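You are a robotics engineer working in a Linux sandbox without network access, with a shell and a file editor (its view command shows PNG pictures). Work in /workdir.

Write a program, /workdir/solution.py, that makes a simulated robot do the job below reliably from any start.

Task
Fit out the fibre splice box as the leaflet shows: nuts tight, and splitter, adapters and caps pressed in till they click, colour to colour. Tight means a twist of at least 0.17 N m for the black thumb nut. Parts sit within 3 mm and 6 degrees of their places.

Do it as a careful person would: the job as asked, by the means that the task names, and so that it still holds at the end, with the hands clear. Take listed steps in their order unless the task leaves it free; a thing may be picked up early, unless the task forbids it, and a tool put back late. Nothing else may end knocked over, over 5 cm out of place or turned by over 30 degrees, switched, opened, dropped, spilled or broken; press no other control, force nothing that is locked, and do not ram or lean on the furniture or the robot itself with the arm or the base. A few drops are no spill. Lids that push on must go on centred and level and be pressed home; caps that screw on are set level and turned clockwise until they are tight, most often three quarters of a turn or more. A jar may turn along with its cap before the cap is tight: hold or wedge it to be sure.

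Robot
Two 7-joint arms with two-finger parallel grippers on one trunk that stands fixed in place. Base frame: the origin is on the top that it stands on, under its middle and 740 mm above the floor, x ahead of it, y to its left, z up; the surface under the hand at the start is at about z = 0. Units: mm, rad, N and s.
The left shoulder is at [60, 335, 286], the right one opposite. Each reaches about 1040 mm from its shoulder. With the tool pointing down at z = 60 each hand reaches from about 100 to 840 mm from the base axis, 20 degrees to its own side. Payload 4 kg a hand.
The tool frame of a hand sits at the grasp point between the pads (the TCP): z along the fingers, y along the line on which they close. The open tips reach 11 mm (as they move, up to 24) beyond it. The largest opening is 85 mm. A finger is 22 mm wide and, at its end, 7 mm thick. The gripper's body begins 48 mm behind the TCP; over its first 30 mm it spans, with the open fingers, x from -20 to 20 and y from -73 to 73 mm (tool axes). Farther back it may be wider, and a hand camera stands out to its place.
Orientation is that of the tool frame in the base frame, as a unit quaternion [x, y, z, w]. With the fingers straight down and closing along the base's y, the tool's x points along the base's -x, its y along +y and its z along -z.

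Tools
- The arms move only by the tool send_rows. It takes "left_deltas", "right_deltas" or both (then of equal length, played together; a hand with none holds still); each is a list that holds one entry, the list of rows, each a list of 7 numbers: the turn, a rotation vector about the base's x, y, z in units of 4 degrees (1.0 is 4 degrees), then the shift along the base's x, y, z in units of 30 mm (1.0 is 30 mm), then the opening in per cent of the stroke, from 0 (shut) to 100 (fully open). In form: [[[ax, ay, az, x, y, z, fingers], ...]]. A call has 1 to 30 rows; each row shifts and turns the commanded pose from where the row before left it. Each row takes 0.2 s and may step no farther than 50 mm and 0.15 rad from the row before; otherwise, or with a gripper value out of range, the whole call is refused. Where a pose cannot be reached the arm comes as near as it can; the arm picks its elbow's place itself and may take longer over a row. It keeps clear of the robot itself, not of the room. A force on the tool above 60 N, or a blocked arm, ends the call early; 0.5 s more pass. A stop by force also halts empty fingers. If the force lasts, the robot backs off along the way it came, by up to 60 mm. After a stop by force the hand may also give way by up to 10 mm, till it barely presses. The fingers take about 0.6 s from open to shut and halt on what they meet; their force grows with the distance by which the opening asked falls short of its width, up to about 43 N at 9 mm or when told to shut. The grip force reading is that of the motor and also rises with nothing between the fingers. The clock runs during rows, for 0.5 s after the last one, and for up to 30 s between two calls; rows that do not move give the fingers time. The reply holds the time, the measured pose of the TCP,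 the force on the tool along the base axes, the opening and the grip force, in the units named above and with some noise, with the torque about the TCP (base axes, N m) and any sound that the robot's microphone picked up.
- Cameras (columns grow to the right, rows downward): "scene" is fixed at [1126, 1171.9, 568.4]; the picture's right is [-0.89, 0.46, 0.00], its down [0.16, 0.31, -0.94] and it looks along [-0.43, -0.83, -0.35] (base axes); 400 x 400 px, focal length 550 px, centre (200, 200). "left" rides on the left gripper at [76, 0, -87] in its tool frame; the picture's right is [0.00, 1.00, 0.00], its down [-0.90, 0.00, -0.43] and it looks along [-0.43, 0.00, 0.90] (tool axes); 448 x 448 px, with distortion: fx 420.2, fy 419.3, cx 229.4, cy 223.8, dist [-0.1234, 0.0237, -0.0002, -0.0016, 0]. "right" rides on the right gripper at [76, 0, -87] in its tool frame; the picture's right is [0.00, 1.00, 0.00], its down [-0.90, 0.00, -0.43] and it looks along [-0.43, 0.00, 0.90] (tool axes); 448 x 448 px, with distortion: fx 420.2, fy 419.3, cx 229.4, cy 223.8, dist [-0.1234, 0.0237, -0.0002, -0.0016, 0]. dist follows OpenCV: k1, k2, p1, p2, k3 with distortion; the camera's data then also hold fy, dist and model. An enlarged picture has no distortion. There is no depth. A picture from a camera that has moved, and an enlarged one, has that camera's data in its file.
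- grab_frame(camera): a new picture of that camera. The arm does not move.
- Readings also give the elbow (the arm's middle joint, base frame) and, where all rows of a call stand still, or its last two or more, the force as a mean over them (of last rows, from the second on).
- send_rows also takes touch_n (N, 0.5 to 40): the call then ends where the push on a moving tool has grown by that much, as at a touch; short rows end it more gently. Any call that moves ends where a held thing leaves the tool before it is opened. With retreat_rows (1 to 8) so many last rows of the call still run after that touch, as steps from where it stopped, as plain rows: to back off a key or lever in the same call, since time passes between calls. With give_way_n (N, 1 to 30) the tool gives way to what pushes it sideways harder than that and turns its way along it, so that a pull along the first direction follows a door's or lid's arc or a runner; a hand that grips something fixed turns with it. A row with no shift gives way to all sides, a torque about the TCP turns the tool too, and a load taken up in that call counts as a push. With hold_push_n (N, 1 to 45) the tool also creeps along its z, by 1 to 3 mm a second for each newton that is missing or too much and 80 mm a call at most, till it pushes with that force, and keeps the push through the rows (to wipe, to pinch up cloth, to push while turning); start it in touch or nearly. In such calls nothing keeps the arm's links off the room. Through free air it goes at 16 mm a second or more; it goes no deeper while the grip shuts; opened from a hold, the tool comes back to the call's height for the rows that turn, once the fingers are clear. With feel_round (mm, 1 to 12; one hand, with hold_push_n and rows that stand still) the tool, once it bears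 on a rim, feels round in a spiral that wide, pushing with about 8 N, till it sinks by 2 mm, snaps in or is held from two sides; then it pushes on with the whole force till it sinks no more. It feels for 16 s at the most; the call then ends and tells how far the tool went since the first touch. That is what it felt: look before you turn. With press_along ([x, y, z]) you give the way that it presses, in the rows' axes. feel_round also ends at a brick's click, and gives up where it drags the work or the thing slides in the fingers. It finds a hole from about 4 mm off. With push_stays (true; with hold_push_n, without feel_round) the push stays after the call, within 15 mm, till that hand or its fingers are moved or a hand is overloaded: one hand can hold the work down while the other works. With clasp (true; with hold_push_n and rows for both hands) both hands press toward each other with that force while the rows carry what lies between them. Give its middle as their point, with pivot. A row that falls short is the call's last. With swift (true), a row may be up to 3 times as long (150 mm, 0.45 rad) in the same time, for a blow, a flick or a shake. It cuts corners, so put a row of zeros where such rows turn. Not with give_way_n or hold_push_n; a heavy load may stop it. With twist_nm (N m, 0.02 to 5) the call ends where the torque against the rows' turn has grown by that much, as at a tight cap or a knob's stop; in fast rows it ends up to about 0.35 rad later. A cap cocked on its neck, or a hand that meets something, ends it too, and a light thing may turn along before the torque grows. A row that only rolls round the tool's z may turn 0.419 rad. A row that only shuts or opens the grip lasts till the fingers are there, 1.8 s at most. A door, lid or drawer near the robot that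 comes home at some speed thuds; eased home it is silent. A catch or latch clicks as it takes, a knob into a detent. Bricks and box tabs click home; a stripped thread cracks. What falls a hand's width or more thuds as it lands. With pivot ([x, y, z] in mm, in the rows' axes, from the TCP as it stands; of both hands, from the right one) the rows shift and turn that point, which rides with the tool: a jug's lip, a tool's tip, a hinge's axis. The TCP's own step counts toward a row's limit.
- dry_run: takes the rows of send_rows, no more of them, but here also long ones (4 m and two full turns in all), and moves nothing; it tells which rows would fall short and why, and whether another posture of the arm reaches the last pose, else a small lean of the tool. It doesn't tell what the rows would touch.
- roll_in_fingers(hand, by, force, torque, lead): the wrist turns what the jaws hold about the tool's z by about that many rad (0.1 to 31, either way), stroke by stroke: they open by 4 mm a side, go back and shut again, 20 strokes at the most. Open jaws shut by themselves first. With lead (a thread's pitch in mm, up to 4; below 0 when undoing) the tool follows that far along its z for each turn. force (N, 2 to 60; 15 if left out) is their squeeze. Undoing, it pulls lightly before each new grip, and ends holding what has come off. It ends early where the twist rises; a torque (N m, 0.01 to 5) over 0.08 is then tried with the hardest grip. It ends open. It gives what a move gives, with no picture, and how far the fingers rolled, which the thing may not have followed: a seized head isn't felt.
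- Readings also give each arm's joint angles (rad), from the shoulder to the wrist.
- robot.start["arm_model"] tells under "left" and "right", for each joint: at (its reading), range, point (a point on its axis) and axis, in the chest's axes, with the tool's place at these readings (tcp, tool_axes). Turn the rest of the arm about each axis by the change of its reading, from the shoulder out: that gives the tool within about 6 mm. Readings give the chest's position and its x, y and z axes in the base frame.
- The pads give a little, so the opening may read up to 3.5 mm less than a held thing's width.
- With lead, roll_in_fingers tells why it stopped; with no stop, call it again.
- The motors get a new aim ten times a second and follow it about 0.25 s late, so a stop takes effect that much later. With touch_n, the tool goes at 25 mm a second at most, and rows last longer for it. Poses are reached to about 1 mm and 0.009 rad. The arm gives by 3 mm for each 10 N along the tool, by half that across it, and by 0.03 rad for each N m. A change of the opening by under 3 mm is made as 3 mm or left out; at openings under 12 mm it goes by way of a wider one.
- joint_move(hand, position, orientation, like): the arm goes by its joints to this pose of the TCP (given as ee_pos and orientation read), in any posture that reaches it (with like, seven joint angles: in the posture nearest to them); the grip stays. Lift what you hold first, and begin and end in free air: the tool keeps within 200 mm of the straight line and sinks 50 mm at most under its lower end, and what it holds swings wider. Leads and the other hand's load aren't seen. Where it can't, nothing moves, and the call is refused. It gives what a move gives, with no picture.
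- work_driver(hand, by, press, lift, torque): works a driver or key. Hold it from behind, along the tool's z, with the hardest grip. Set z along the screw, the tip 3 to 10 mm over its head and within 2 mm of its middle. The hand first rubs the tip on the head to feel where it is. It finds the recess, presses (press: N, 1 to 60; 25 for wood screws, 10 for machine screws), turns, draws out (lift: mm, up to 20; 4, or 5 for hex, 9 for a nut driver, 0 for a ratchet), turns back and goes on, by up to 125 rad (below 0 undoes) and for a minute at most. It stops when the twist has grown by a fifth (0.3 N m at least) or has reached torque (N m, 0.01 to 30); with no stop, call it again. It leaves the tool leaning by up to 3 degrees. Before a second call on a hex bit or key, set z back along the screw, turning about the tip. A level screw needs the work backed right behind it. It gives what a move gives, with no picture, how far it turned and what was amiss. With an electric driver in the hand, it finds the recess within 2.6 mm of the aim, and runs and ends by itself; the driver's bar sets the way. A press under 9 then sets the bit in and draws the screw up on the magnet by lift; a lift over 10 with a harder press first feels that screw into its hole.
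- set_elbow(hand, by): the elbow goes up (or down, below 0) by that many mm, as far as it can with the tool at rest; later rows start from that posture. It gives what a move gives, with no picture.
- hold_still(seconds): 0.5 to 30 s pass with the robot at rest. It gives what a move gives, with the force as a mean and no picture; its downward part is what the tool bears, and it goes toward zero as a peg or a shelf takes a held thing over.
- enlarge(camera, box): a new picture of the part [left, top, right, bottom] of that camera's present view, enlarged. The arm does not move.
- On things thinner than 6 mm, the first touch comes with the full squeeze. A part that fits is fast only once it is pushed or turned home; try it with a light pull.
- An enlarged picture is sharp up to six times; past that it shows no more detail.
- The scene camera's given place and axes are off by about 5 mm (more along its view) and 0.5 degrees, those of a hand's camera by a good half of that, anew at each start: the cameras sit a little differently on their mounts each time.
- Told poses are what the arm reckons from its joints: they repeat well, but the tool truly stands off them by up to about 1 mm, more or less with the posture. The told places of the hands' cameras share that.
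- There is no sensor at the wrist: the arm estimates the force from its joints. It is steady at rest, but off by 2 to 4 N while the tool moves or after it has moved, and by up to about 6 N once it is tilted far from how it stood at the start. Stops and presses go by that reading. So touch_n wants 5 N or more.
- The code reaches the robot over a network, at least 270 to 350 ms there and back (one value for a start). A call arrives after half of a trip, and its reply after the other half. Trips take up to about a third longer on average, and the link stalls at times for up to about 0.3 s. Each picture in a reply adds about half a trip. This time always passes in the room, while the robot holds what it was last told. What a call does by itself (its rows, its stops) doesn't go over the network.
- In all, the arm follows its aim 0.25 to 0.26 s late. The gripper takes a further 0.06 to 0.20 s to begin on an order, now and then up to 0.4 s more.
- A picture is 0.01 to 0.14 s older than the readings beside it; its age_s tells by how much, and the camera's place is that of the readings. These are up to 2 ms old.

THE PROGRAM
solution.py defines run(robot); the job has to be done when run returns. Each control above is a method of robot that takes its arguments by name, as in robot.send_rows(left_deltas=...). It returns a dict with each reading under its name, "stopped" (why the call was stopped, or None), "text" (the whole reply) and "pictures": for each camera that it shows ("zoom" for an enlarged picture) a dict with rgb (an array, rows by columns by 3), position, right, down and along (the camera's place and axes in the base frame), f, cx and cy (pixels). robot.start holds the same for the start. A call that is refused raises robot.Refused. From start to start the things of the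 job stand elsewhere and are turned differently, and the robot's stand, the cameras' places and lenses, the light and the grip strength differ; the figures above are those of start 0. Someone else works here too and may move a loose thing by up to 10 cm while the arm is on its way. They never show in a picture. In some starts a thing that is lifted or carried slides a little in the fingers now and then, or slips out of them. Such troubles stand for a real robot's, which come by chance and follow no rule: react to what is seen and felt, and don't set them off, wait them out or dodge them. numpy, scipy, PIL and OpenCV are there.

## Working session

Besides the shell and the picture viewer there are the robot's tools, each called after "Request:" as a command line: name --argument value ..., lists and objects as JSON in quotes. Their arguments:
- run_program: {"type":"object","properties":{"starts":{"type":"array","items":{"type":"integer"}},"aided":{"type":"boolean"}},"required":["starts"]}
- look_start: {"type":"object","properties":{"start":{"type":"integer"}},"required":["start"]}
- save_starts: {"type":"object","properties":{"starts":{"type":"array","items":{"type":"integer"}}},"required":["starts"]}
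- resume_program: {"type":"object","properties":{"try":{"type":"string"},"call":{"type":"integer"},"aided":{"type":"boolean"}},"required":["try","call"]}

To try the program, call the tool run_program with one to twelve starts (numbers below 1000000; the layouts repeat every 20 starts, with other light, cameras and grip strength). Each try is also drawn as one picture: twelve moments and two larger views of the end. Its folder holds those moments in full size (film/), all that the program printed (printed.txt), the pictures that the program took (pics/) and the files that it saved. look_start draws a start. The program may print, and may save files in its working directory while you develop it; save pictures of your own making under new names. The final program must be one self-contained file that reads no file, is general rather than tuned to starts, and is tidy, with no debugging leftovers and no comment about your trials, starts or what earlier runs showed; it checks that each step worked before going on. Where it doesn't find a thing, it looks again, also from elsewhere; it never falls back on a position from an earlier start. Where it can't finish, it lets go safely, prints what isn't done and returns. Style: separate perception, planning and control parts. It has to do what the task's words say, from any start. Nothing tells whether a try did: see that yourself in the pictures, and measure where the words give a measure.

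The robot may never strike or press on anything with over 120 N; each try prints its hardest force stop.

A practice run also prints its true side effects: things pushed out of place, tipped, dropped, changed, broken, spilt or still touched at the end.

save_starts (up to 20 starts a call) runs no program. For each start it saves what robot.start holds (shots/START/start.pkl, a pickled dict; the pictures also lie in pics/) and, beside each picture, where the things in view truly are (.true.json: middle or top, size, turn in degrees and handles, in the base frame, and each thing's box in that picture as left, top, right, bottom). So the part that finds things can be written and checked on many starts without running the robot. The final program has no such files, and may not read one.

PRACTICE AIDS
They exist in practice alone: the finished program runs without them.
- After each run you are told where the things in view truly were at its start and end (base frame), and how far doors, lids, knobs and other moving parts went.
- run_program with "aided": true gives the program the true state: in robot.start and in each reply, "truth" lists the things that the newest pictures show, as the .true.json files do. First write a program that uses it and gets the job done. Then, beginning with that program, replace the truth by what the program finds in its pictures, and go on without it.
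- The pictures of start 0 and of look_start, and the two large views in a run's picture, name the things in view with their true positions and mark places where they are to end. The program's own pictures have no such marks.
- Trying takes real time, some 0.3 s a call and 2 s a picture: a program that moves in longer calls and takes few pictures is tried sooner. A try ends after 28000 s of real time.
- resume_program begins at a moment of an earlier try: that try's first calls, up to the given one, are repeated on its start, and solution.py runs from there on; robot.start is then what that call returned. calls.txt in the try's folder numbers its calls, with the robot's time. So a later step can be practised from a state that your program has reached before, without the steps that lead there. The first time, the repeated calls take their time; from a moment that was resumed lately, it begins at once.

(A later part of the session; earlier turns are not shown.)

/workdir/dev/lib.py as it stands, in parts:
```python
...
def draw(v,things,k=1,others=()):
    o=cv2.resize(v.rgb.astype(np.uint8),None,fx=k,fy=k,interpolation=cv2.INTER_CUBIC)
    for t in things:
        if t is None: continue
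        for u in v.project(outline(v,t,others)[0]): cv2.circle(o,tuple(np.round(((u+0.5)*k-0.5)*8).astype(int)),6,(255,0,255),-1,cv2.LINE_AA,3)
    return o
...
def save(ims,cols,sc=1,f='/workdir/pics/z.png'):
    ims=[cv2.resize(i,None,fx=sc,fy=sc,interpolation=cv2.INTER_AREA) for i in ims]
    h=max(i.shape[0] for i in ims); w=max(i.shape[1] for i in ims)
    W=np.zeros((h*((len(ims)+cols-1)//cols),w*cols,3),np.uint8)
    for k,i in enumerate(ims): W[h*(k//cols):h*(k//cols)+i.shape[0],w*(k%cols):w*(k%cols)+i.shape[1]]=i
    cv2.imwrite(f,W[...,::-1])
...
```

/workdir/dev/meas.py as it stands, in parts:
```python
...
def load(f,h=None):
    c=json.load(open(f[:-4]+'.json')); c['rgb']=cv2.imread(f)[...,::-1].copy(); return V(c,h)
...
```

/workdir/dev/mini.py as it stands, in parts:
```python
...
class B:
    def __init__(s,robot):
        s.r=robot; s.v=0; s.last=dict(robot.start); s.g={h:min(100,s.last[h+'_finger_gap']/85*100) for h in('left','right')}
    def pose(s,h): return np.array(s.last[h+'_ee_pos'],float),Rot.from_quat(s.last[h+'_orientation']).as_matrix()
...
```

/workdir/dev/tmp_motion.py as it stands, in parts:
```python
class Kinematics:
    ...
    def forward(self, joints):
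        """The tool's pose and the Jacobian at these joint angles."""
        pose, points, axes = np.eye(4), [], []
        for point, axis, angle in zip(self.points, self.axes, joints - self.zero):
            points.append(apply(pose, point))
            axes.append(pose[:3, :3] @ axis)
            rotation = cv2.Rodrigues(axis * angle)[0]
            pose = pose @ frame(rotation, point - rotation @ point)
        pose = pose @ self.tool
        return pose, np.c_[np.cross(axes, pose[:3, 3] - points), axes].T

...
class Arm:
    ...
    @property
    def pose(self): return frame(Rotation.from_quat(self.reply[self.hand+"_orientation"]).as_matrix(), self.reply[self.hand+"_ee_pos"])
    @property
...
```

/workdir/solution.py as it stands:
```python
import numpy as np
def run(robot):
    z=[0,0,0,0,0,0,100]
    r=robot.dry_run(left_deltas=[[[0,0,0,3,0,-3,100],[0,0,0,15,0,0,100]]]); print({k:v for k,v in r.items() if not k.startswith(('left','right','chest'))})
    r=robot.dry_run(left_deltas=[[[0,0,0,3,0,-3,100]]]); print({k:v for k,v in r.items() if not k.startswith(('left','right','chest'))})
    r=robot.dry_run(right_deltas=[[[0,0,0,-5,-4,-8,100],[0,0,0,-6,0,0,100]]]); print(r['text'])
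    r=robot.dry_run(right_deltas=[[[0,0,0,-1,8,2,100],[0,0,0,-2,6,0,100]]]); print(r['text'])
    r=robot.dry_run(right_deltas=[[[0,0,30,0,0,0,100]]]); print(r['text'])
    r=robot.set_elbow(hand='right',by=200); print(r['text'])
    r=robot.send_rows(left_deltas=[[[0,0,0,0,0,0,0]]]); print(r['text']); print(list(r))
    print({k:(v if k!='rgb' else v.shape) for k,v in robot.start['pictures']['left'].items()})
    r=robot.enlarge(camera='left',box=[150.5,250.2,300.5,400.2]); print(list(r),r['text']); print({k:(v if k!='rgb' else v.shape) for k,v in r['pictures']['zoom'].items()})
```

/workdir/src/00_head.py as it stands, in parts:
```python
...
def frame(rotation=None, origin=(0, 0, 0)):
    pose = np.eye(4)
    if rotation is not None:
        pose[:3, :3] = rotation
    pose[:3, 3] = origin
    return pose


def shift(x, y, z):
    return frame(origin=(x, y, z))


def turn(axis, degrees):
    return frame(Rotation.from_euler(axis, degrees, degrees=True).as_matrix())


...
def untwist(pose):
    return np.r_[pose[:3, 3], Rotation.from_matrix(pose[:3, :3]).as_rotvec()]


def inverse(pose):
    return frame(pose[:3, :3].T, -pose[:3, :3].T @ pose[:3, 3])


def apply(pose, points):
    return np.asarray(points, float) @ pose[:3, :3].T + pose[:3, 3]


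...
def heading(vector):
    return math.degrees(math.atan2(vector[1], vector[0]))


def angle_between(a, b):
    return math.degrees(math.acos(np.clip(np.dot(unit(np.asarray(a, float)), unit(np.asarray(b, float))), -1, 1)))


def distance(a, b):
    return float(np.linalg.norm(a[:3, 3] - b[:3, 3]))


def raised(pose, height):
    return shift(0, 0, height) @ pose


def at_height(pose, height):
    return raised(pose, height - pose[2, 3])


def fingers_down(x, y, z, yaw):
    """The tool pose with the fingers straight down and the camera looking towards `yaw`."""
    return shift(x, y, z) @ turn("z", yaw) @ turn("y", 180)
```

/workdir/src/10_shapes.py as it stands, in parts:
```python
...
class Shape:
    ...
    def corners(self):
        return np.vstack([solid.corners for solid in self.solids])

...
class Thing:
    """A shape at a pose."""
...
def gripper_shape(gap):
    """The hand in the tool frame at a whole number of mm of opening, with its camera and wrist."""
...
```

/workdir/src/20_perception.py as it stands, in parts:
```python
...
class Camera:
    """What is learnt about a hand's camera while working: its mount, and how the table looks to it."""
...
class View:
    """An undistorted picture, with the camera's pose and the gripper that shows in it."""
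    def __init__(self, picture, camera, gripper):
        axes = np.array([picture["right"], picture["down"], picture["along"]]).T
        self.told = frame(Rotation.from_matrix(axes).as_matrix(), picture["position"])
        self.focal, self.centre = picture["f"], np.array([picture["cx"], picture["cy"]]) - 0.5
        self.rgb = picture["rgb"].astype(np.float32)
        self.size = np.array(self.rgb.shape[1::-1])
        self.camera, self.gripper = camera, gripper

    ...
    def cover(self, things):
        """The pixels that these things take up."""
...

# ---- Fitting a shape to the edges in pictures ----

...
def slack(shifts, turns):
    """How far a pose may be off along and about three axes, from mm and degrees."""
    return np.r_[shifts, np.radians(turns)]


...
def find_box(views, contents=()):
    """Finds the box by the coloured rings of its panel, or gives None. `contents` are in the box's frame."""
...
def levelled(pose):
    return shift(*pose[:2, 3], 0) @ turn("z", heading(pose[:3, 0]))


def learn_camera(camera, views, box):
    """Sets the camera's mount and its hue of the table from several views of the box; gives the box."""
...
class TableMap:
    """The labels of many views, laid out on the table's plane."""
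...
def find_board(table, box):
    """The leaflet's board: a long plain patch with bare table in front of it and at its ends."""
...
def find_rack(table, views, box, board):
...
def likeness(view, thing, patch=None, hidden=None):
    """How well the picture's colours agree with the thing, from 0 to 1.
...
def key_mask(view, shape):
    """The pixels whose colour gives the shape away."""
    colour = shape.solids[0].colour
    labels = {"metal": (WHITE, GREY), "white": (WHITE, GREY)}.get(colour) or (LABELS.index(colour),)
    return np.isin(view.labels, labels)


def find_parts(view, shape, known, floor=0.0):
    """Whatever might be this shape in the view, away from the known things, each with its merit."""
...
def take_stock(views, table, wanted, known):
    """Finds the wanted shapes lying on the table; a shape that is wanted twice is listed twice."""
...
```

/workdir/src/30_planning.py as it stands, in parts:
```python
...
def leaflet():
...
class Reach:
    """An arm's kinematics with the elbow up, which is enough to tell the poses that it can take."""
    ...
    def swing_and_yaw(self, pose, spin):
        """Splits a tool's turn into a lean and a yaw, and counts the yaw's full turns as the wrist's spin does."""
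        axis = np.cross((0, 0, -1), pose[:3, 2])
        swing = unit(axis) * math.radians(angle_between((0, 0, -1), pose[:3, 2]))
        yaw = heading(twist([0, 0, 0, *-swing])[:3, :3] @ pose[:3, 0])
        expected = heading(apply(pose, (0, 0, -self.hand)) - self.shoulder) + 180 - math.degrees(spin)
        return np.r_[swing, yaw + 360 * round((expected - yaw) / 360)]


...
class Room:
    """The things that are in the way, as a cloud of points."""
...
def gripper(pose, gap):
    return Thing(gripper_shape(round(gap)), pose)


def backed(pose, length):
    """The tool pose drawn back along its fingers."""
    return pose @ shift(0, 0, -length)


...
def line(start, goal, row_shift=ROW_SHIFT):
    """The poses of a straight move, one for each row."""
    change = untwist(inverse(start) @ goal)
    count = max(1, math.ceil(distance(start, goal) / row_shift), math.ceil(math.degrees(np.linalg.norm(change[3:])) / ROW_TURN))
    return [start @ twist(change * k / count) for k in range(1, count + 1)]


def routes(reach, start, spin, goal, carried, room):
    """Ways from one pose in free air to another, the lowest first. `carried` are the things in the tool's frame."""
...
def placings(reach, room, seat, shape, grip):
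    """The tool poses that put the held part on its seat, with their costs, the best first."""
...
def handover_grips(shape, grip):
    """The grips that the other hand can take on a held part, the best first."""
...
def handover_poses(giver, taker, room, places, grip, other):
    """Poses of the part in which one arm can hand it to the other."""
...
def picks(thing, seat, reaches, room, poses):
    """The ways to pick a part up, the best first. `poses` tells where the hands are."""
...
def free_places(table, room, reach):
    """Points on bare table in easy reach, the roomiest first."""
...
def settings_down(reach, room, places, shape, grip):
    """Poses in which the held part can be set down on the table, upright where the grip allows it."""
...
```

```bash
cd /workdir; cat > src/40_control.py <<'E'

# ======================================================================================
# Control
# ======================================================================================

FULL_GAP = 85.2
TOUCH = 8   # N


class Trouble(Exception):
    """Something did not go as planned; the step may be tried again."""


class Arm:
    """One arm with its gripper and camera, and what it holds."""

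    def __init__(self, robot, readings, hand):
        self.robot, self.readings, self.hand = robot, readings, hand
        self.reach, self.camera = Reach(robot.start, hand), Camera()
        self.lens = robot.start["pictures"][hand]
        axes = np.array([self.lens[name] for name in ("right", "down", "along")]).T
        self.mount = inverse(self.pose) @ frame(axes, self.lens["position"])
        self.aim, self.opening = self.pose, self.gap
        self.shape = self.grip = None

    def reading(self, name):
        return np.array(self.readings[f"{self.hand}_{name}"], float)

    @property
    def pose(self):
        return frame(Rotation.from_quat(self.reading("orientation")).as_matrix(), self.reading("ee_pos"))

    @property
    def gap(self):
        return float(self.reading("finger_gap"))

    @property
    def held(self):
        return Thing(self.shape, self.pose @ inverse(self.grip.tool))

    def call(self, control, **arguments):
        reply = getattr(self.robot, control)(**arguments)
        self.readings.update(reply)
        return reply

    def rows(self, poses):
        rows = []
        for before, after in zip([self.aim, *poses], poses):
            change = Rotation.from_matrix(after[:3, :3] @ before[:3, :3].T).as_rotvec(degrees=True)
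            rows.append([*(change / 4).tolist(), *((after - before)[:3, 3] / 30).tolist(), 100 * min(self.opening / FULL_GAP, 1)])
        return {f"{self.hand}_deltas": [rows]}

    def can_follow(self, poses):
        some = poses[::-math.ceil(len(poses) / 30)][::-1]
        try:
            return "fall short" not in self.robot.dry_run(**self.rows(some))["text"]
        except self.robot.Refused:
            return False

    def send(self, poses, **options):
        """Moves through the poses and gives the last reply. Any stop but an asked-for touch is trouble."""
        for first in range(0, len(poses), 30):
            some = poses[first:first + 30]
            reply = self.call("send_rows", **self.rows(some), **options)
            short = "out of reach" in reply["text"]
            self.aim = self.pose if reply["stopped"] or short or "hold_push_n" in options else some[-1]
            self.check_hold()
            if short or reply["stopped"] and not options:
                raise Trouble(f"the {self.hand} arm stopped: {reply['stopped'] or 'out of reach'}")
            if reply["stopped"]:
                break
        return reply

    def check_hold(self):
        if self.shape and abs(self.gap + 1.5 - self.grip.width) > 4:
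            lost, self.shape, self.grip = self.held, None, None
            raise Dropped(lost)

    def move(self, goal, row_shift=ROW_SHIFT, **options):
        return self.send(line(self.aim, goal, row_shift), **options)

    def settle(self):
        self.send([self.aim] * 2)

    def move_exactly(self, goal):
        self.send(line(self.aim, goal, 25) + [goal] * 3)
        error = untwist(inverse(goal) @ self.pose)
        if np.linalg.norm(error[:3]) > 0.35 or np.linalg.norm(error[3:]) > 0.004:
            self.settle()
            self.aim = self.pose
            self.send([goal] * 4)

    def creep(self, goal, touch=TOUCH, row_shift=5):
        """Moves slowly, and tells whether the tool met something on the way."""
        return bool(self.send(line(self.aim, goal, row_shift) + [goal], touch_n=touch)["stopped"])

    def set_opening(self, opening):
        self.opening = opening
        self.send([self.aim])

    def take(self, shape, grip):
        self.set_opening(0)
        if abs(self.gap + 1.5 - grip.width) > 3:
            self.set_opening(min(self.gap + 12, FULL_GAP))
            raise Trouble(f"the fingers did not close on the {shape.name} as they should")
        self.shape, self.grip = shape, grip

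    def let_go(self, play=8):
        width, self.shape, self.grip = self.grip.width, None, None
        self.set_opening(width + play)

    def look(self, points=None):
        """A view of the camera's whole field, or enlarged to these points."""
        size = self.lens["rgb"].shape[0]
        box = [0, 0, size, size]
        if points is not None:
            local = apply(inverse(self.pose @ self.mount @ self.camera.correction), points)
            flat = local[:, :2] / np.maximum(local[:, 2:], 1)
            flat *= 1 + self.lens.get("dist", [0])[0] * np.minimum((flat ** 2).sum(axis=1, keepdims=True), 1)
            pixels = flat * self.lens["f"] + (self.lens["cx"], self.lens["cy"])
            side = int(np.clip(np.ptp(pixels, axis=0).max(), 80, size))
            left, top = np.clip((pixels.min(axis=0) + pixels.max(axis=0) - side) / 2, 0, size - side).astype(int).tolist()
            box = [left, top, left + side, top + side]
        picture = self.robot.enlarge(camera=self.hand, box=box)["pictures"]["zoom"]
        return View(picture, self.camera, gripper(self.pose, self.grip.width - 1 if self.grip else self.gap))


class Dropped(Trouble):
    def __init__(self, thing):
        super().__init__(f"the {thing.shape.name} left the fingers")
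        self.thing = thing


def around(thing, margin):
    """The corners of a block that holds the thing with a margin."""
    low, high = thing.shape.corners.min(axis=0) - margin, thing.shape.corners.max(axis=0) + margin
    return apply(thing.pose, list(itertools.product(*zip(low, high))))


class Job:
    """What is known of the table, and the moves that fit the parts."""

    SURVEY = ((390, 100, 180), (340, 30, 90), (590, 30, 90), (600, 300, 90), (450, 330, 150))

    def __init__(self, robot):
        readings = dict(robot.start)
        self.arms = {hand: Arm(robot, readings, hand) for hand in HANDS}
        self.steps = leaflet()
        self.box = self.table = None
        self.fixtures, self.stock, self.fitted = [], [], []

    def other(self, arm):
        return next(other for other in self.arms.values() if other is not arm)

    def contents(self):
        return [item.at(self.box.pose @ item.pose) for item in self.fitted]

    def known(self):
        return [self.box, *self.contents(), *self.fixtures]

    def room(self, without=None):
        return Room([thing for thing in self.known() + self.stock if thing is not without])

    # ---- Getting about ----

    def try_travel(self, arm, goal, opening=None, beside=False):
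        """Goes to a pose in free air, if there is a way. Unless the hands are to meet, the other one makes room."""
        other = self.other(arm)
        if not beside and distance(other.pose, self.parking(other)) > 20 and not other.shape:
            self.park(other)
        carried = [gripper(np.eye(4), max(arm.gap, opening or 0))]
        if arm.shape:
            carried.append(Thing(arm.shape, inverse(arm.grip.tool)))
        things = [gripper(other.pose, other.gap)] + (self.known() + self.stock if self.box else [])
        ways = routes(arm.reach, arm.aim, arm.reading("joint angles")[6] * arm.reach.side, goal, carried, Room(things))
        for poses in itertools.islice(ways, 4):
            if arm.can_follow(poses):
                arm.opening = opening or arm.opening
                arm.send(poses + [goal] * 2)
                return True
        return False

    def travel(self, arm, goal, opening=None, beside=False):
        if not self.try_travel(arm, goal, opening, beside):
            raise Trouble(f"the {arm.hand} hand found no way to {goal[:3, 3].round()}")

    @staticmethod
    def parking(arm):
        return fingers_down(470, 480 * arm.reach.side, 320, 120 * arm.reach.side)

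    def park(self, arm):
        self.travel(arm, self.parking(arm), beside=True)

    # ---- Looking ----

    def view_from(self, arm, x, y, z, yaw):
        return [arm.look()] if self.try_travel(arm, fingers_down(x, y, z, yaw), FULL_GAP) else []

    def survey(self):
        for arm in self.arms.values():
            arm.move(at_height(arm.aim, 340))
        views = [view for arm in self.arms.values() for x, y, yaw in self.SURVEY
                 for view in self.view_from(arm, x, y * arm.reach.side, 340, yaw * arm.reach.side)]
        box = find_box(views)
        if box is None:
            raise Trouble("the box was not found")
        self.box = box
        self.fixtures = [thing for thing in [find_board(TableMap(views), box)] if thing]
        for arm in reversed(self.arms.values()):
            self.calibrate(arm)
        self.table = TableMap(views)
        board = find_board(self.table, self.box)
        self.fixtures = [thing for thing in (board, find_rack(self.table, views, self.box, board)) if thing]
        self.stock = take_stock(views, self.table, [step.shape for step in self.steps], self.known())

    def calibrate(self, arm):
        (x, y), side = self.box.pose[:2, 3], arm.reach.side
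        views = [view for dx, dy, z, yaw in ((40, 50, 190, 70), (40, -50, 190, 70), (0, 0, 160, 160), (20, 0, 190, 250))
                 for view in self.view_from(arm, x + dx, y + dy * side, z, yaw * side)]
        box = learn_camera(arm.camera, views, self.box)
        if box is None:
            raise Trouble(f"the {arm.hand} camera did not see the box well")
        self.box = box

    def inspect(self, arm, tool, thing):
        """Looks closely at a part from both sides of a grip; gives it as it is seen, or None."""
        views = []
        for aside in (35, -35):
            if self.try_travel(arm, backed(tool, LOOK_BACK) @ shift(0, aside, 0), FULL_GAP):
                views.append(arm.look(around(thing, 16)))
        if not views:
            self.travel(arm, backed(tool, LOOK_BACK), FULL_GAP)
            views.append(arm.look(around(thing, 16)))
        return recognise(views, thing, self.known())

    def measure_held(self, arm, viewer=None):
        """Finds where the part sits in the fingers."""
        thing = fit_held(arm.look(around(arm.held, 9)), arm.held, arm.pose)
        if thing is None:
            raise Trouble(f"the {arm.shape.name} does not show in the fingers")
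        arm.grip = replace(arm.grip, tool=inverse(thing.pose) @ arm.pose)

    def measure_box(self, arm):
        view = arm.look()
        others = self.contents() + ([arm.held] if arm.shape else [])
        box, support = fit([view], self.box, slack((3, 3, 0.7), (0.1, 0.1, 1)), others=others, reaches=(2.5, 1.5, 0.8, 0.5, 0.3))
        if support < 0.5:
            raise Trouble("the box is not where it was")
        self.box = box.at(levelled(box.pose))
        return box

    # ---- Fetching a part ----

    def pick_up(self, step):
        thing = min((thing for thing in self.stock if thing.shape is step.shape), key=lambda thing: distance(thing.pose, self.box.pose))
        looked = None
        for _ in range(4):
            pick = self.choose_pick(thing, step)
            arm = self.arms[pick.hand]
            if looked and looked.hand == pick.hand and angle_between(looked.tool[:3, 0], pick.tool[:3, 0]) < 50:
                break
            seen, looked = self.inspect(arm, pick.tool, thing), pick
            if seen is None:
                raise Trouble(f"the {step.shape.name} is not where it was")
            thing.pose = seen.pose
        self.travel(arm, backed(pick.tool, 50), pick.opening)
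        arm.move_exactly(backed(pick.tool, 30))
        if arm.creep(pick.tool):
            raise Trouble(f"the fingers met something on their way to the {step.shape.name}")
        arm.take(step.shape, replace(pick.grip, tool=inverse(thing.pose) @ arm.pose))
        self.stock.remove(thing)
        arm.move(raised(arm.aim, 55), 20)
        return arm

    def choose_pick(self, thing, step):
        reaches = {hand: arm.reach for hand, arm in self.arms.items()}
        poses = {hand: arm.aim for hand, arm in self.arms.items()}
        for pick in picks(thing, self.box.pose @ step.seat, reaches, self.room(without=thing), poses):
            return pick
        raise Trouble(f"there is no way to take hold of the {thing.shape.name}")

    def hand_over(self, giver):
        """Passes the part to the other hand, which takes it from its top; gives the arm that then holds it."""
        taker, shape, room = self.other(giver), giver.shape, self.room()
        giver.settle()
        self.measure_held(giver)
        places = [place + (0, 0, 110) for place in free_places(self.table, room, giver.reach)[:40]] + [(480, 0, 200)]
        for grip in handover_grips(shape, giver.grip):
            for pose in itertools.islice(handover_poses(giver.reach, taker.reach, room, places, giver.grip, grip), 3):
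                if self.try_travel(giver, pose @ giver.grip.tool) and \
                        self.try_travel(taker, backed(pose @ grip.tool, 70), FULL_GAP, beside=True):
                    break
            else:
                continue
            self.measure_held(giver)
            thing, support = fit([taker.look(around(giver.held, 9))], giver.held, slack((1, 1, 1), (0.7, 0.7, 0.7)),
                                 others=[gripper(giver.pose, giver.grip.width - 1)])
            tool = thing.pose @ grip.tool
            taker.opening = grip.width + 10
            taker.move_exactly(backed(tool, 30))
            taker.creep(tool)
            taker.take(shape, replace(grip, tool=inverse(thing.pose) @ taker.pose))
            giver.let_go(14)
            giver.move(backed(giver.aim, 80), 25)
            return taker
        return giver

    def set_down(self, arm):
        room, shape = self.room(), arm.shape
        for pose in itertools.islice(settings_down(arm.reach, room, free_places(self.table, room, arm.reach), shape, arm.grip), 8):
            tool = pose @ arm.grip.tool
            if self.try_travel(arm, raised(tool, 55)):
                arm.move(raised(tool, 12))
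                arm.creep(raised(tool, -1), 5, 3)
                self.stock.append(Thing(shape, pose))
                arm.let_go(12)
                arm.move(backed(arm.aim, 55), 25)
                return
        raise Trouble(f"there is no room to set the {shape.name} down")

    def can_place(self, arm, step):
        return next(placings(arm.reach, self.room(), self.box.pose @ step.seat, arm.shape, arm.grip), None) is not None

    def fetch(self, step):
        """Gives the arm that holds the step's part ready to go in."""
        for _ in range(4):
            arm = self.pick_up(step)
            if not self.can_place(arm, step):
                arm = self.hand_over(arm)
            if self.can_place(arm, step):
                return arm
            self.set_down(arm)
        raise Trouble(f"the {step.shape.name} could not be turned the right way")

    # ---- Fitting a part ----

    def put(self, arm, step):
        for _, tool in itertools.islice(placings(arm.reach, self.room(), self.box.pose @ step.seat, arm.shape, arm.grip), 4):
            if self.try_travel(arm, at_height(tool, LOOK_HEIGHT)):
                break
        else:
            raise Trouble(f"the {step.shape.name} could not be brought over its place")
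        seat = inverse(self.box.pose) @ tool @ inverse(arm.grip.tool)
        self.measure_held(arm)
        goal = self.measure_box(arm).pose @ seat @ arm.grip.tool
        arm.move_exactly(raised(goal, step.entry + 4))
        arm.creep(raised(goal, -2), row_shift=4)
        print("left", round(arm.pose[2, 3] - goal[2, 3], 1))
        if step.fixing == "press":
            for force in (15, 30, 45):
                reply = arm.send([arm.aim] * 6, hold_push_n=force, press_along=[0, 0, -1])
                print("  press", force, round(arm.pose[2, 3] - goal[2, 3], 1))
                if "click" in reply["text"]:
                    break
            arm.move(raised(goal, 0))
        if step.fixing == "screw":
            arm.shape = arm.grip = None
            for _ in range(4):
                reply = arm.call("roll_in_fingers", hand=arm.hand, by=31, force=30, torque=0.22, lead=1.25)
                print("  roll", round(arm.pose[2, 3] - goal[2, 3], 1))
                if reply["stopped"] or "twist" in reply["text"]:
                    break
            arm.aim, arm.opening = arm.pose, arm.gap
        else:
            arm.let_go()
        arm.move(backed(arm.aim, 60), 25)
        self.fitted.append(Thing(step.shape, step.seat))


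def run(robot):
    job = Job(robot)
    job.survey()
    for step in job.steps:
        print(step.shape.name)
        job.put(job.fetch(step), step)
    for arm in job.arms.values():
        job.park(arm)
E
cat >> src/20_perception.py <<'E'

def recognise(views, expected, known):
    """The part as close views show it near where it is expected, or None."""
    shape, best, best_merit = expected.shape, None, 0.45
    sightings = [pair for view in views for pair in find_parts(view, shape, known)
                 if distance(pair[1].pose, expected.pose) < 12 + 0.4 * shape.radius]
    guesses = [thing for _, thing in sorted(sightings, key=lambda pair: -pair[0])[:4]]
    if shape.kind in ("adapter", "splitter"):   # these look much the same end for end
        guesses += [thing.at(shift(*thing.pose[:3, 3]) @ turn("z", 180) @ frame(thing.pose[:3, :3])) for thing in guesses]
    for guess in guesses:
        thing, support = fit(views, guess, slack((10, 10, 0.7), (0.3, 0.3, 20)), others=known, reaches=(2, 1.2, 0.7, 0.4, 0.25))
        merit = np.mean([likeness(view, thing, key_mask(view, shape) & (view.cover(known) == 0)) for view in views]) * (0.5 + 0.5 * support)
        if merit > best_merit:
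            best, best_merit = thing, merit
    return best


def fit_held(view, thing, tool):
    """The held part as the hand's own camera shows it, or None."""
    steady, support = fit([view], thing, slack((1.5, 1, 0.4), (0.4, 1, 1)), tool[:3, :3], reaches=(2, 1.2, 0.7, 0.4, 0.25))
    return steady if support > 0.3 else None

E
cat > dev/debug.py <<'E'

# ---- dev only ----
import pickle as _pk, time as _tm, traceback as _tb, builtins as _bi
_LOG=open('log.txt','w'); _CALLS=[0]
np.set_printoptions(precision=2,suppress=True,linewidth=200)
def _log(*a): _bi.print(*a,file=_LOG,flush=True)
def print(*a): _log('##',*a); _bi.print(*a)
def _ps(p): return f'({p[0,3]:.1f},{p[1,3]:.1f},{p[2,3]:.1f} y{heading(p[:3,0]):.1f} z{p[:3,2].round(2)})'
class _Proxy:
    def __init__(s,r): s._r=r; s.start=r.start; s.Refused=r.Refused
    def __getattr__(s,name):
        def f(**k):
            _CALLS[0]+=1
            r=getattr(s._r,name)(**k)
            if name=='enlarge': return r
            if name=='dry_run':
                if 'every row' not in r['text']: _log(_CALLS[0],'dry',r['text'])
                return r
            h=k.get('hand') or ('left' if 'left_deltas' in k else 'right')
            extra=[l for l in r['text'].split('\n') if not l.startswith(('left_','right_','chest','clock')) and 'joints allow' not in l]
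            n=len(k[h+'_deltas'][0]) if h+'_deltas' in k else name
            _log(_CALLS[0],f"{r['clock']:.0f}s",h[0],n,{a:b for a,b in k.items() if 'deltas' not in a and a!='hand'} or '',r[h+'_ee_pos'],'F',r[h+'_wrist_force'],'gap',r[h+'_finger_gap'],r[h+'_grip_force'],*extra)
            return r
        return f
_look=Arm.look
def _look2(self,points=None):
    v=_look(self,points); v.n=_CALLS[0]
    _pk.dump(dict(rgb=cv2.imencode('.png',v.rgb.astype(np.uint8))[1],told=v.told,f=v.focal,c=v.centre,cor=v.camera.correction,hue=v.camera.table_hue,tool=v.gripper.pose,gap=self.grip.width-1 if self.grip else self.gap,hand=self.hand),_VF); _pk.dump(v.n,_VF); _VF.flush()
    return v
_VF=open('views.pk','wb'); Arm.look=_look2
_FF=open('fits.pk','wb')
def _wrap(name,show):
    g=globals()[name]
    def f(*a,**k):
        r=g(*a,**k); show(r,*a,**k); return r
    globals()[name]=f
def _rec(tag,views,before,after,others=()):
    _pk.dump((tag,[v.n for v in views],before.shape.name,before.pose,after.pose if after else None,[(t.shape.name,t.pose) for t in others]),_FF); _FF.flush()
def _d(a,b,axes):
    e=untwist(inverse(frame(axes,a.pose[:3,3]))@b.pose@inverse(a.pose)@frame(axes,a.pose[:3,3])); return f'{e[:3].round(1)} {np.degrees(e[3:]).round(1)}'
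def _s1(r,views,e,known,*a): _log('   recognise',[v.n for v in views],e.shape.name,r and _ps(r.pose),r and _d(e,r,np.eye(3))); _rec('rec',views,e,r,known)
def _s2(r,v,t,tool,*a): _log('   held',v.n,r and _d(t,r,tool[:3,:3])); _rec('held',[v],t,r)
def _s3(r,*a): _log('   stock',len(r),[(t.shape.name,t.pose[:3,3].round().tolist()) for t in r]); _pk.dump([(t.shape.name,t.pose) for t in list(r)+list(a[3])],open('stock.pk','wb'))
_wrap('recognise',_s1); _wrap('fit_held',_s2); _wrap('take_stock',_s3)
_wrap('learn_camera',lambda r,c,*a:_log('   camera',untwist(c.correction)*[1,1,1,57.3,57.3,57.3],r and _ps(r.pose)))
_fit=fit
def fit(views,thing,*a,**k):
    r=_fit(views,thing,*a,**k); who=_tb.extract_stack(limit=2)[0].name
    if who in('measure_box','hand_over','fit_held','fit_offered','check_seated'):
        _log('     fit',who,views[0].n,_d(thing,r[0],np.eye(3)),f'support {r[1]:.2f}')
        if who!='fit_held': _rec(who,views,thing,r[0])
    return r
_run=run
def run(robot):
    t=_tm.time()
    try: _run(_Proxy(robot))
    except Exception: _log(_tb.format_exc()); _bi.print(_tb.format_exc()[-600:])
    _log('real',round(_tm.time()-t),'cpu',round(_tm.process_time()))
E
cat > dev/build.sh <<'E'
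#!/bin/bash
cd /workdir
if [ "$1" = final ]; then cat src/*.py > solution.py; else cat src/*.py dev/debug.py $1 > solution.py; fi
python3 -c "import ast;ast.parse(open('solution.py').read())" && wc -l solution.py
E
chmod +x dev/build.sh; dev/build.sh
```

```text
1527 solution.py
```

Request:
run_program --starts '[0]'

```text
start 0: the program ran to its end; ended at 4 s after 6 calls; force stops 0; side effects: none; picture: runs/011_start0/film.png
truly, at the start (base frame, mm): splice box base middle [490.0, -20.0, 35.0], turned 90.0 degrees; cable grommet middle [373.0, 197.0, 13.0], turned 169.0 degrees; cable grommet middle [431.0, 420.0, 13.0], turned 7.0 degrees; slack fibre drum middle [653.0, -170.0, 13.0], turned -154.0 degrees; blue splice cassette middle [517.0, -301.0, 6.0], turned 111.0 degrees; orange splice cassette middle [343.0, -122.0, 6.0], turned 99.0 degrees; green splice cassette middle [626.0, -324.0, 6.0], turned 85.0 degrees; cassette cover middle [360.0, -374.0, 9.0], turned -25.0 degrees; blue bulkhead adapter middle [622.0, 415.0, 12.0], turned 14.0 degrees; blue sealing cap middle [506.0, 360.0, 9.0], turned -39.0 degrees; green bulkhead adapter middle [686.0, 60.0, 12.0], turned 21.0 degrees; green sealing cap middle [433.0, 307.0, 9.0], turned -123.0 degrees; red bulkhead adapter middle [628.0, 73.0, 12.0], turned -105.0 degrees; red sealing cap middle [630.0, -44.0, 9.0], turned -126.0 degrees; yellow bulkhead adapter middle [336.0, 95.0, 12.0], turned -22.0 degrees; yellow sealing cap middle [600.0, 240.0, 9.0], turned 81.0 degrees
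truly, at the end (base frame, mm): splice box base middle [490.0, -20.0, 35.0], turned 90.0 degrees; cable grommet middle [373.0, 197.0, 13.0], turned 169.0 degrees; cable grommet middle [431.0, 420.0, 13.0], turned 7.0 degrees; slack fibre drum middle [653.0, -170.0, 13.0], turned -154.0 degrees; blue splice cassette middle [517.0, -301.0, 6.0], turned 111.0 degrees; orange splice cassette middle [343.0, -122.0, 6.0], turned 99.0 degrees; green splice cassette middle [626.0, -324.0, 6.0], turned 85.0 degrees; cassette cover middle [360.0, -374.0, 9.0], turned -25.0 degrees; blue bulkhead adapter middle [622.0, 415.0, 12.0], turned 14.0 degrees; blue sealing cap middle [506.0, 360.0, 9.0], turned -39.0 degrees; green bulkhead adapter middle [686.0, 60.0, 12.0], turned 21.0 degrees; green sealing cap middle [433.0, 307.0, 9.0], turned -123.0 degrees; red bulkhead adapter middle [628.0, 73.0, 12.0], turned -105.0 degrees; red sealing cap middle [630.0, -44.0, 9.0], turned -126.0 degrees; yellow bulkhead adapter middle [336.0, 95.0, 12.0], turned -22.0 degrees; yellow sealing cap middle [600.0, 240.0, 9.0], turned 81.0 degrees
 [arm.look()] if self.try_travel(arm, fingers_down(x, y, z, yaw), FULL_GAP) else []
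                           ~~~~~~~~~~~~~~~^^^^^^^^^^^^^^^^^^^^^^^^^^^^^^^^^^^^^^^^^^^
  File "solution.py", line 1262, in try_travel
    self.park(other)
    ~~~~~~~~~^^^^^^^
  File "solution.py", line 1284, in park
    self.travel(arm, self.parking(arm), beside=True)
    ~~~~~~~~~~~^^^^^^^^^^^^^^^^^^^^^^^^^^^^^^^^^^^^^
  File "solution.py", line 1277, in travel
    raise Trouble(f"the {arm.hand} hand found no way to {goal[:3, 3].round()}")
<run_path>.Trouble: the right hand found no way to [ 470. -480.  320.]
```

```bash
cd /workdir; head -8 runs/011_start0/log.txt | cut -c1-300
```

```text
1 1s l 1  [417.6, 191.1, 340.2] F [-0.8, 0.2, 0.0] gap 85.2 0.0
2 2s r 2  [494.6, -224.7, 340.9] F [1.2, -2.7, -0.7] gap 85.2 0.0
3 dry right hand would fall short: row 1, 2, 3, 4, 5, 6, 7, 8, 9, 10, 11, 12, 13, 14, 15, 16 (row 1: joint 6, 7 at its end (1 is at the shoulder); short by 11.0 mm and 1.92 rad; another posture of the arm reaches the last pose)
4 dry right hand would fall short: row 1, 2, 3, 4, 5, 6, 7, 8, 9, 10, 11, 12, 13, 14, 15, 16 (row 1: joint 6, 7 at its end (1 is at the shoulder); short by 10.0 mm and 1.92 rad; another posture of the arm reaches the last pose)
5 dry right hand would fall short: row 1, 2, 3, 4, 5, 6, 7, 8, 9, 10, 11, 12, 13, 14, 15, 16 (row 1: joint 6, 7 at its end (1 is at the shoulder); short by 11.0 mm and 1.92 rad; another posture of the arm reaches the last pose)
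6 dry right hand would fall short: row 1, 2, 3, 4, 5, 6, 7, 8, 9, 10, 11, 12, 13, 14, 15, 16 (row 1: joint 6, 7 at its end (1 is at the shoulder); short by 10.0 mm and 1.92 rad; another posture of the arm reaches the last pose)
Traceback (most recent call last):
  File "solution.py", line 1525, in run
```

```bash
cd /workdir; sed -i 's/yaw = heading(twist(\[0, 0, 0, \*-swing\])\[:3, :3\] @ pose\[:3, 0\])/yaw = heading(twist([0, 0, 0, *-swing])[:3, :3] @ -pose[:3, 0])/' src/30_planning.py; dev/build.sh
```

```text
1527 solution.py
```

Request:
run_program --starts '[0]'

```text
start 0: the program ran to its end; ended at 246 s after 152 calls; force stops 0; side effects: none; picture: runs/012_start0/film.png
truly, at the start (base frame, mm): splice box base middle [490.0, -20.0, 35.0], turned 90.0 degrees; cable grommet middle [373.0, 197.0, 13.0], turned 169.0 degrees; cable grommet middle [431.0, 420.0, 13.0], turned 7.0 degrees; slack fibre drum middle [653.0, -170.0, 13.0], turned -154.0 degrees; blue splice cassette middle [517.0, -301.0, 6.0], turned 111.0 degrees; orange splice cassette middle [343.0, -122.0, 6.0], turned 99.0 degrees; green splice cassette middle [626.0, -324.0, 6.0], turned 85.0 degrees; cassette cover middle [360.0, -374.0, 9.0], turned -25.0 degrees; blue bulkhead adapter middle [622.0, 415.0, 12.0], turned 14.0 degrees; blue sealing cap middle [506.0, 360.0, 9.0], turned -39.0 degrees; green bulkhead adapter middle [686.0, 60.0, 12.0], turned 21.0 degrees; green sealing cap middle [433.0, 307.0, 9.0], turned -123.0 degrees; red bulkhead adapter middle [628.0, 73.0, 12.0], turned -105.0 degrees; red sealing cap middle [630.0, -44.0, 9.0], turned -126.0 degrees; yellow bulkhead adapter middle [336.0, 95.0, 12.0], turned -22.0 degrees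; yellow sealing cap middle [600.0, 240.0, 9.0], turned 81.0 degrees
truly, at the end (base frame, mm): splice box base middle [490.0, -20.0, 35.0], turned 90.0 degrees; cable grommet middle [373.0, 197.0, 13.0], turned 169.0 degrees; cable grommet middle [431.0, 420.0, 13.0], turned 7.0 degrees; slack fibre drum middle [653.0, -170.0, 13.0], turned -154.0 degrees; blue splice cassette middle [483.0, -260.0, 6.0], turned 0.0 degrees; orange splice cassette middle [343.0, -122.0, 6.0], turned 99.0 degrees; green splice cassette middle [626.0, -324.0, 6.0], turned 85.0 degrees; cassette cover middle [360.0, -374.0, 9.0], turned -25.0 degrees; blue bulkhead adapter middle [622.0, 415.0, 12.0], turned 14.0 degrees; blue sealing cap middle [506.0, 360.0, 9.0], turned -39.0 degrees; green bulkhead adapter middle [686.0, 60.0, 12.0], turned 21.0 degrees; green sealing cap middle [433.0, 307.0, 9.0], turned -123.0 degrees; red bulkhead adapter middle [628.0, 73.0, 12.0], turned -105.0 degrees; red sealing cap middle [630.0, -44.0, 9.0], turned -126.0 degrees; yellow bulkhead adapter middle [336.0, 95.0, 12.0], turned -22.0 degrees; yellow sealing cap middle [600.0, 240.0, 9.0], turned 81.0 degrees
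blue cassette
Traceback (most recent call last):
  File "solution.py", line 1525, in run
    try: _run(_Proxy(robot))
         ~~~~^^^^^^^^^^^^^^^
  File "solution.py", line 1467, in run
    job.put(job.fetch(step), step)
            ~~~~~~~~~^^^^^^
  File "solution.py", line 1425, in fetch
    raise Trouble(f"the {step.shape.name} could not be turned the right way")
<run_path>.Trouble: the blue cassette could not be turned the right way
```

```bash
cd /workdir; cut -c1-260 runs/012_start0/log.txt | head -75; tail -1 runs/012_start0/log.txt
```

```text
1 1s l 1  [417.6, 191.1, 340.3] F [-0.6, 0.3, 0.3] gap 85.2 0.0
2 2s r 2  [494.3, -225.0, 340.6] F [1.4, -2.8, -0.8] gap 85.2 0.0
4 7s r 18  [469.2, -479.6, 320.6] F [0.7, -2.6, -1.7] gap 85.2 0.1
6 13s l 25  [389.8, 99.5, 340.2] F [1.5, -0.1, 0.5] gap 85.2 0.1
9 18s l 14  [339.4, 29.7, 339.9] F [0.9, 0.6, 0.6] gap 85.2 0.2
12 21s l 8  [589.8, 30.1, 340.1] F [1.1, 0.1, -0.1] gap 85.2 0.0
15 25s l 9  [599.4, 300.0, 339.4] F [2.2, -0.8, 0.2] gap 85.2 0.1
18 28s l 10  [449.1, 330.2, 340.0] F [1.2, -0.9, 0.2] gap 85.2 0.0
21 31s l 6  [469.1, 480.8, 319.9] F [-0.2, -1.3, -0.3] gap 85.2 0.0
23 35s r 11  [389.4, -99.6, 340.1] F [0.0, -2.1, -1.7] gap 85.2 0.1
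26 39s r 14  [338.9, -30.1, 340.9] F [0.3, -2.5, -0.5] gap 85.2 0.0
29 43s r 8  [589.2, -30.3, 340.3] F [-1.5, -1.0, -2.0] gap 85.2 0.0
32 46s r 9  [598.4, -300.3, 340.9] F [1.1, -2.7, -2.4] gap 85.2 0.1
35 50s r 10  [448.3, -330.2, 340.6] F [0.0, -0.5, -1.6] gap 85.2 0.0
38 59s r 12  [530.4, -70.5, 190.8] F [-1.0, -0.4, -0.7] gap 85.2 0.1
41 62s r 5  [530.3, 29.3, 190.7] F [0.9, -2.7, -0.9] gap 85.2 0.1
44 66s r 14  [490.8, -21.1, 160.8] F [0.5, -1.9, 0.6] gap 85.2 0.2
47 71s r 14  [511.6, -20.7, 190.8] F [-0.3, -0.2, -0.9] gap 85.2 0.0
   camera [-0.3   0.32 -3.65 -0.08  0.    0.05] (490.0,-20.1,0.0 y90.2 z[0. 0. 1.])
50 78s r 19  [468.3, -481.8, 320.3] F [0.6, -1.2, -1.5] gap 85.2 0.0
52 82s l 13  [529.5, 30.0, 189.6] F [-1.0, -0.8, -0.6] gap 85.2 0.1
55 85s l 5  [529.6, -69.7, 190.2] F [2.0, -1.1, 0.6] gap 85.2 0.1
58 89s l 14  [489.6, -19.1, 160.4] F [2.9, -2.4, 0.7] gap 85.2 0.2
61 94s l 14  [510.8, -19.4, 189.8] F [1.5, -1.3, 0.0] gap 85.2 0.1
   camera [ 0.44  0.03 -1.71  0.07  0.09  0.23] (489.7,-20.8,0.0 y90.1 z[0. 0. 1.])
   stock 18 [('yellow cap', [601.0, 239.0, 8.0]), ('green cap', [433.0, 306.0, 8.0]), ('blue cap', [506.0, 359.0, 8.0]), ('thumb nut', [344.0, 149.0, 7.0]), ('red cap', [630.0, -44.0, 8.0]), ('grommet', [431.0, 420.0, 13.0]), ('splitter', [449.0, -185.0, 7.0])
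## blue cassette
64 123s l 19  [469.8, 480.9, 319.4] F [1.1, -1.7, 1.1] gap 85.2 0.1
66 126s r 9  [548.7, -289.2, 106.8] F [0.4, -1.4, -0.4] gap 85.2 0.0
69 129s r 4  [482.8, -314.6, 107.0] F [-0.1, -2.0, -0.9] gap 85.2 0.1
   recognise [67, 70] blue cassette (513.9,-292.7,5.5 y111.6 z[-0.  0. -1.]) [-3.5  8.  -0.4] [  66.2 -167.4   -0.1]
72 134s r 4  [512.7, -293.7, 72.2] F [-0.9, -1.9, -1.2] gap 70.0 0.1
73 136s r 4  [512.8, -294.3, 52.3] F [0.4, -2.0, -1.5] gap 70.0 0.0
74 137s r 2  [512.9, -294.3, 52.4] F [0.5, -2.2, -1.3] gap 70.0 0.1
75 139s r 4  [513.2, -292.6, 51.9] F [0.0, -3.1, -1.2] gap 70.4 0.0
76 141s r 8 {'touch_n': 8} [513.9, -292.6, 21.5] F [-0.1, -1.2, -1.3] gap 70.0 0.0
77 143s r 1  [514.1, -292.6, 21.9] F [0.6, -1.6, 0.3] gap 56.0 42.8
78 144s r 3  [513.5, -292.8, 76.7] F [1.1, -1.5, -1.7] gap 56.0 42.9
79 146s r 2  [513.2, -292.6, 76.2] F [1.0, -1.7, -1.7] gap 56.0 42.7
     fit fit_held 80 [ 0.4  0.1 -0.3] [ 0.   0.  -0.1] support 0.73
   held 80 [-0.   0.4  0.3] [0.  0.  0.1]
82 151s r 16  [490.3, -259.0, 76.2] F [-0.2, -2.3, -3.0] gap 56.0 42.7
83 152s r 1  [489.7, -259.2, 33.4] F [1.5, -1.1, -1.8] gap 56.0 43.1
84 154s r 6 {'touch_n': 5} [490.7, -259.2, 21.9] F [-0.4, -1.2, 0.6] gap 56.0 42.5 stopped in row 6 (right hand): the force on the tool changed by as much as was asked; the commanded pose now lies on the row's line, as far along as the tool got
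85 155s r 1  [490.8, -259.1, 21.9] F [0.2, -2.1, 0.7] gap 68.0 0.2
86 157s r 3  [490.5, -258.9, 76.6] F [0.7, -2.5, -1.9] gap 68.0 0.1
88 159s r 4  [489.9, -295.3, 106.8] F [-0.7, -1.8, -1.4] gap 84.8 0.0
91 162s r 4  [490.0, -224.3, 106.8] F [0.7, -3.2, -1.5] gap 84.8 0.1
   recognise [89, 92] blue cassette (488.2,-259.0,5.4 y0.1 z[ 0.  0. -1.]) [-1.8  1.  -0.6] [ 0.  -0.1  0.1]
94 166s r 4  [487.6, -258.4, 71.2] F [1.3, -3.0, -1.1] gap 70.0 0.1
95 168s r 4  [488.0, -258.9, 51.5] F [-1.0, -2.3, -2.0] gap 70.0 0.1
96 169s r 2  [488.0, -258.9, 51.5] F [-1.1, -2.4, -2.0] gap 70.0 0.1
97 171s r 4  [488.5, -259.0, 52.1] F [-0.1, -1.1, -0.5] gap 70.0 0.1
98 173s r 7 {'touch_n': 8} [488.1, -258.4, 21.7] F [-0.2, -2.7, -2.0] gap 70.0 0.1
99 175s r 1  [488.2, -258.3, 21.9] F [-0.9, -2.4, -1.4] gap 56.0 41.9
100 177s r 3  [488.0, -258.2, 77.5] F [0.4, -2.2, -0.8] gap 56.0 42.8
101 178s r 2  [488.1, -258.5, 77.1] F [-1.2, -2.7, -1.0] gap 56.0 42.1
     fit fit_held 102 [-0.   0.9 -0.2] [ 0.  -0.1  0.4] support 0.76
   held 102 [-0.  -0.9  0.2] [ 0.   0.1 -0.4]
104 180s r 3  [489.3, -260.4, 78.0] F [0.0, -1.9, -2.5] gap 56.0 43.1
105 182s r 1  [489.9, -260.2, 34.4] F [1.1, -1.6, -1.1] gap 56.0 42.8
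106 184s r 6 {'touch_n': 5} [490.1, -259.8, 22.0] F [0.7, -1.0, 1.4] gap 56.0 42.8
107 185s r 1  [490.1, -259.9, 21.9] F [0.8, -1.6, -0.6] gap 68.0 0.0
108 186s r 3  [489.0, -260.3, 77.0] F [-1.1, -1.8, -3.2] gap 68.0 0.0
110 189s r 4  [490.1, -295.2, 106.9] F [-0.5, -0.9, -2.6] gap 84.8 0.1
113 191s r 4  [489.7, -224.6, 107.0] F [-0.7, -1.6, -0.8] gap 84.8 0.1
   recognise [111, 114] blue cassette (489.6,-259.8,5.5 y-0.1 z[ 0.  0. -1.]) [-0.4  0.2 -0.5] [ 0.  -0.1 -0.1]
116 196s r 4  [489.4, -259.7, 72.0] F [-0.1, -0.2, -0.6] gap 70.0 0.0
117 198s r 4  [489.6, -260.2, 51.6] F [0.1, -2.7, -2.0] gap 70.0 0.0
118 199s r 2  [489.6, -260.2, 51.7] F [-0.1, -2.9, -2.2] gap 70.0 0.0
119 201s r 4  [489.7, -259.3, 51.5] F [0.1, -2.2, -2.6] gap 70.0 0.0
120 203s r 7 {'touch_n': 8} [489.6, -259.1, 21.9] F [-1.0, -1.4, 0.1] gap 70.0 0.1
121 205s r 1  [489.6, -259.1, 22.0] F [-0.6, -1.1, 0.3] gap 56.0 43.0
122 206s r 3  [489.3, -259.6, 77.7] F [1.4, -2.3, -0.6] gap 56.0 42.9
123 208s r 2  [489.6, -259.6, 77.3] F [1.0, -2.3, -1.3] gap 56.0 42.9
real 196 cpu 45
```

```bash
cd /workdir; cat >> dev/lib.py <<'E'
ALL=[*CASSETTES.values(),COVER,NUT,NUT,DRUM,SPLITTER,GROMMET,GROMMET,*ADAPTERS.values(),*CAPS.values()]
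SH={x.name:x for x in ALL+[BOX,BOARD,RACK]}
def rundir(r): return sorted(glob.glob(f'/workdir/runs/{r}*'))[0]
def stream(f):
    with open(f,'rb') as F:
        while 1:
            try: yield pickle.load(F)
            except Exception: return
def loadviews(r):
    it=stream(rundir(r)+'/views.pk'); out={}; cams={}
    for d in it:
        n=next(it); t=d['told']; cams[d['hand']]=cam=cams.get(d['hand']) or Camera(); cam.correction,cam.table_hue=d['cor'],d['hue']
        v=View(dict(right=t[:3,0],down=t[:3,1],along=t[:3,2],position=t[:3,3],f=d['f'],cx=d['c'][0]+.5,cy=d['c'][1]+.5,rgb=np.zeros((448,448,3),np.uint8)),cam,Thing(gripper_shape(round(d['gap'])),d['tool']))
        del v.rgb; v.png=d['rgb']; v.n=n; v.hand=d['hand']; out[n]=v
    return out
View.rgb=cached_property(lambda s:cv2.imdecode(s.png,1).astype(np.float32)); View.rgb.__set_name__(View,'rgb')
def loadfits(r): return [(tag,ns,Thing(SH[n],a),b is not None and Thing(SH[n],b) or None,[Thing(SH[m],p) for m,p in o]) for tag,ns,n,a,b,o in stream(rundir(r)+'/fits.pk')]
E
cat > dev/show.py <<'E'
from lib import *
r=sys.argv[1]; V=loadviews(r); F=loadfits(r); ims=[]
for n in map(int,sys.argv[4:]):
    t=[f[3] or f[2] for f in F if n in f[1]]; im=draw(V[n],t); cv2.putText(im,str(n),(2,14),0,0.5,(255,0,255)); ims.append(im)
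save(ims,int(sys.argv[2]),float(sys.argv[3]))
E
cd dev; python3 show.py 012 3 1 67 70 80; cd ..; cat > dev/x_pos.py <<'E'

def run(robot):
    job=Job(_Proxy(robot)); a=job.arms['right']; g=fingers_down(490,-60,125,-90); out=[]
    def e(): d=untwist(a.pose@inverse(a.aim)); return f'{(a.pose-a.aim)[:3,3].round(1)} {np.degrees(d[3:]).round(2)}'
    job.try_travel(a,g,beside=True); _log('> arrive',e())
    for k in range(3): a.send([a.aim]*5); _log('> wait',e())
    for d in ((100,0,0),(0,-150,0),(0,0,100),(-100,100,50)):
        a.send(line(g,shift(*d)@g)); a.send(line(a.aim,g)); s=e(); a.send([g]*3); s+=' | '+e(); a.call('hold_still',seconds=2); _log('> back',d,s,'|',e())
    for d in [(0.3,0,0)]*4+[(0,0.3,0)]*4+[(-0.5,-0.5,0)]*3+[(0,0,-5)]*4:
        a.send([shift(*d)@a.aim]*2); _log('> step',d,e())
    for k in range(4): a.creep(raised(a.aim,-5 if k<2 else 10)); _log('> creep',e())
    for k in range(3):
        a.send(line(a.aim,raised(a.aim,40))+line(raised(a.aim,40),a.aim,10)); _log('> updown',e())
E
dev/build.sh dev/x_pos.py
```

```text
1540 solution.py
```

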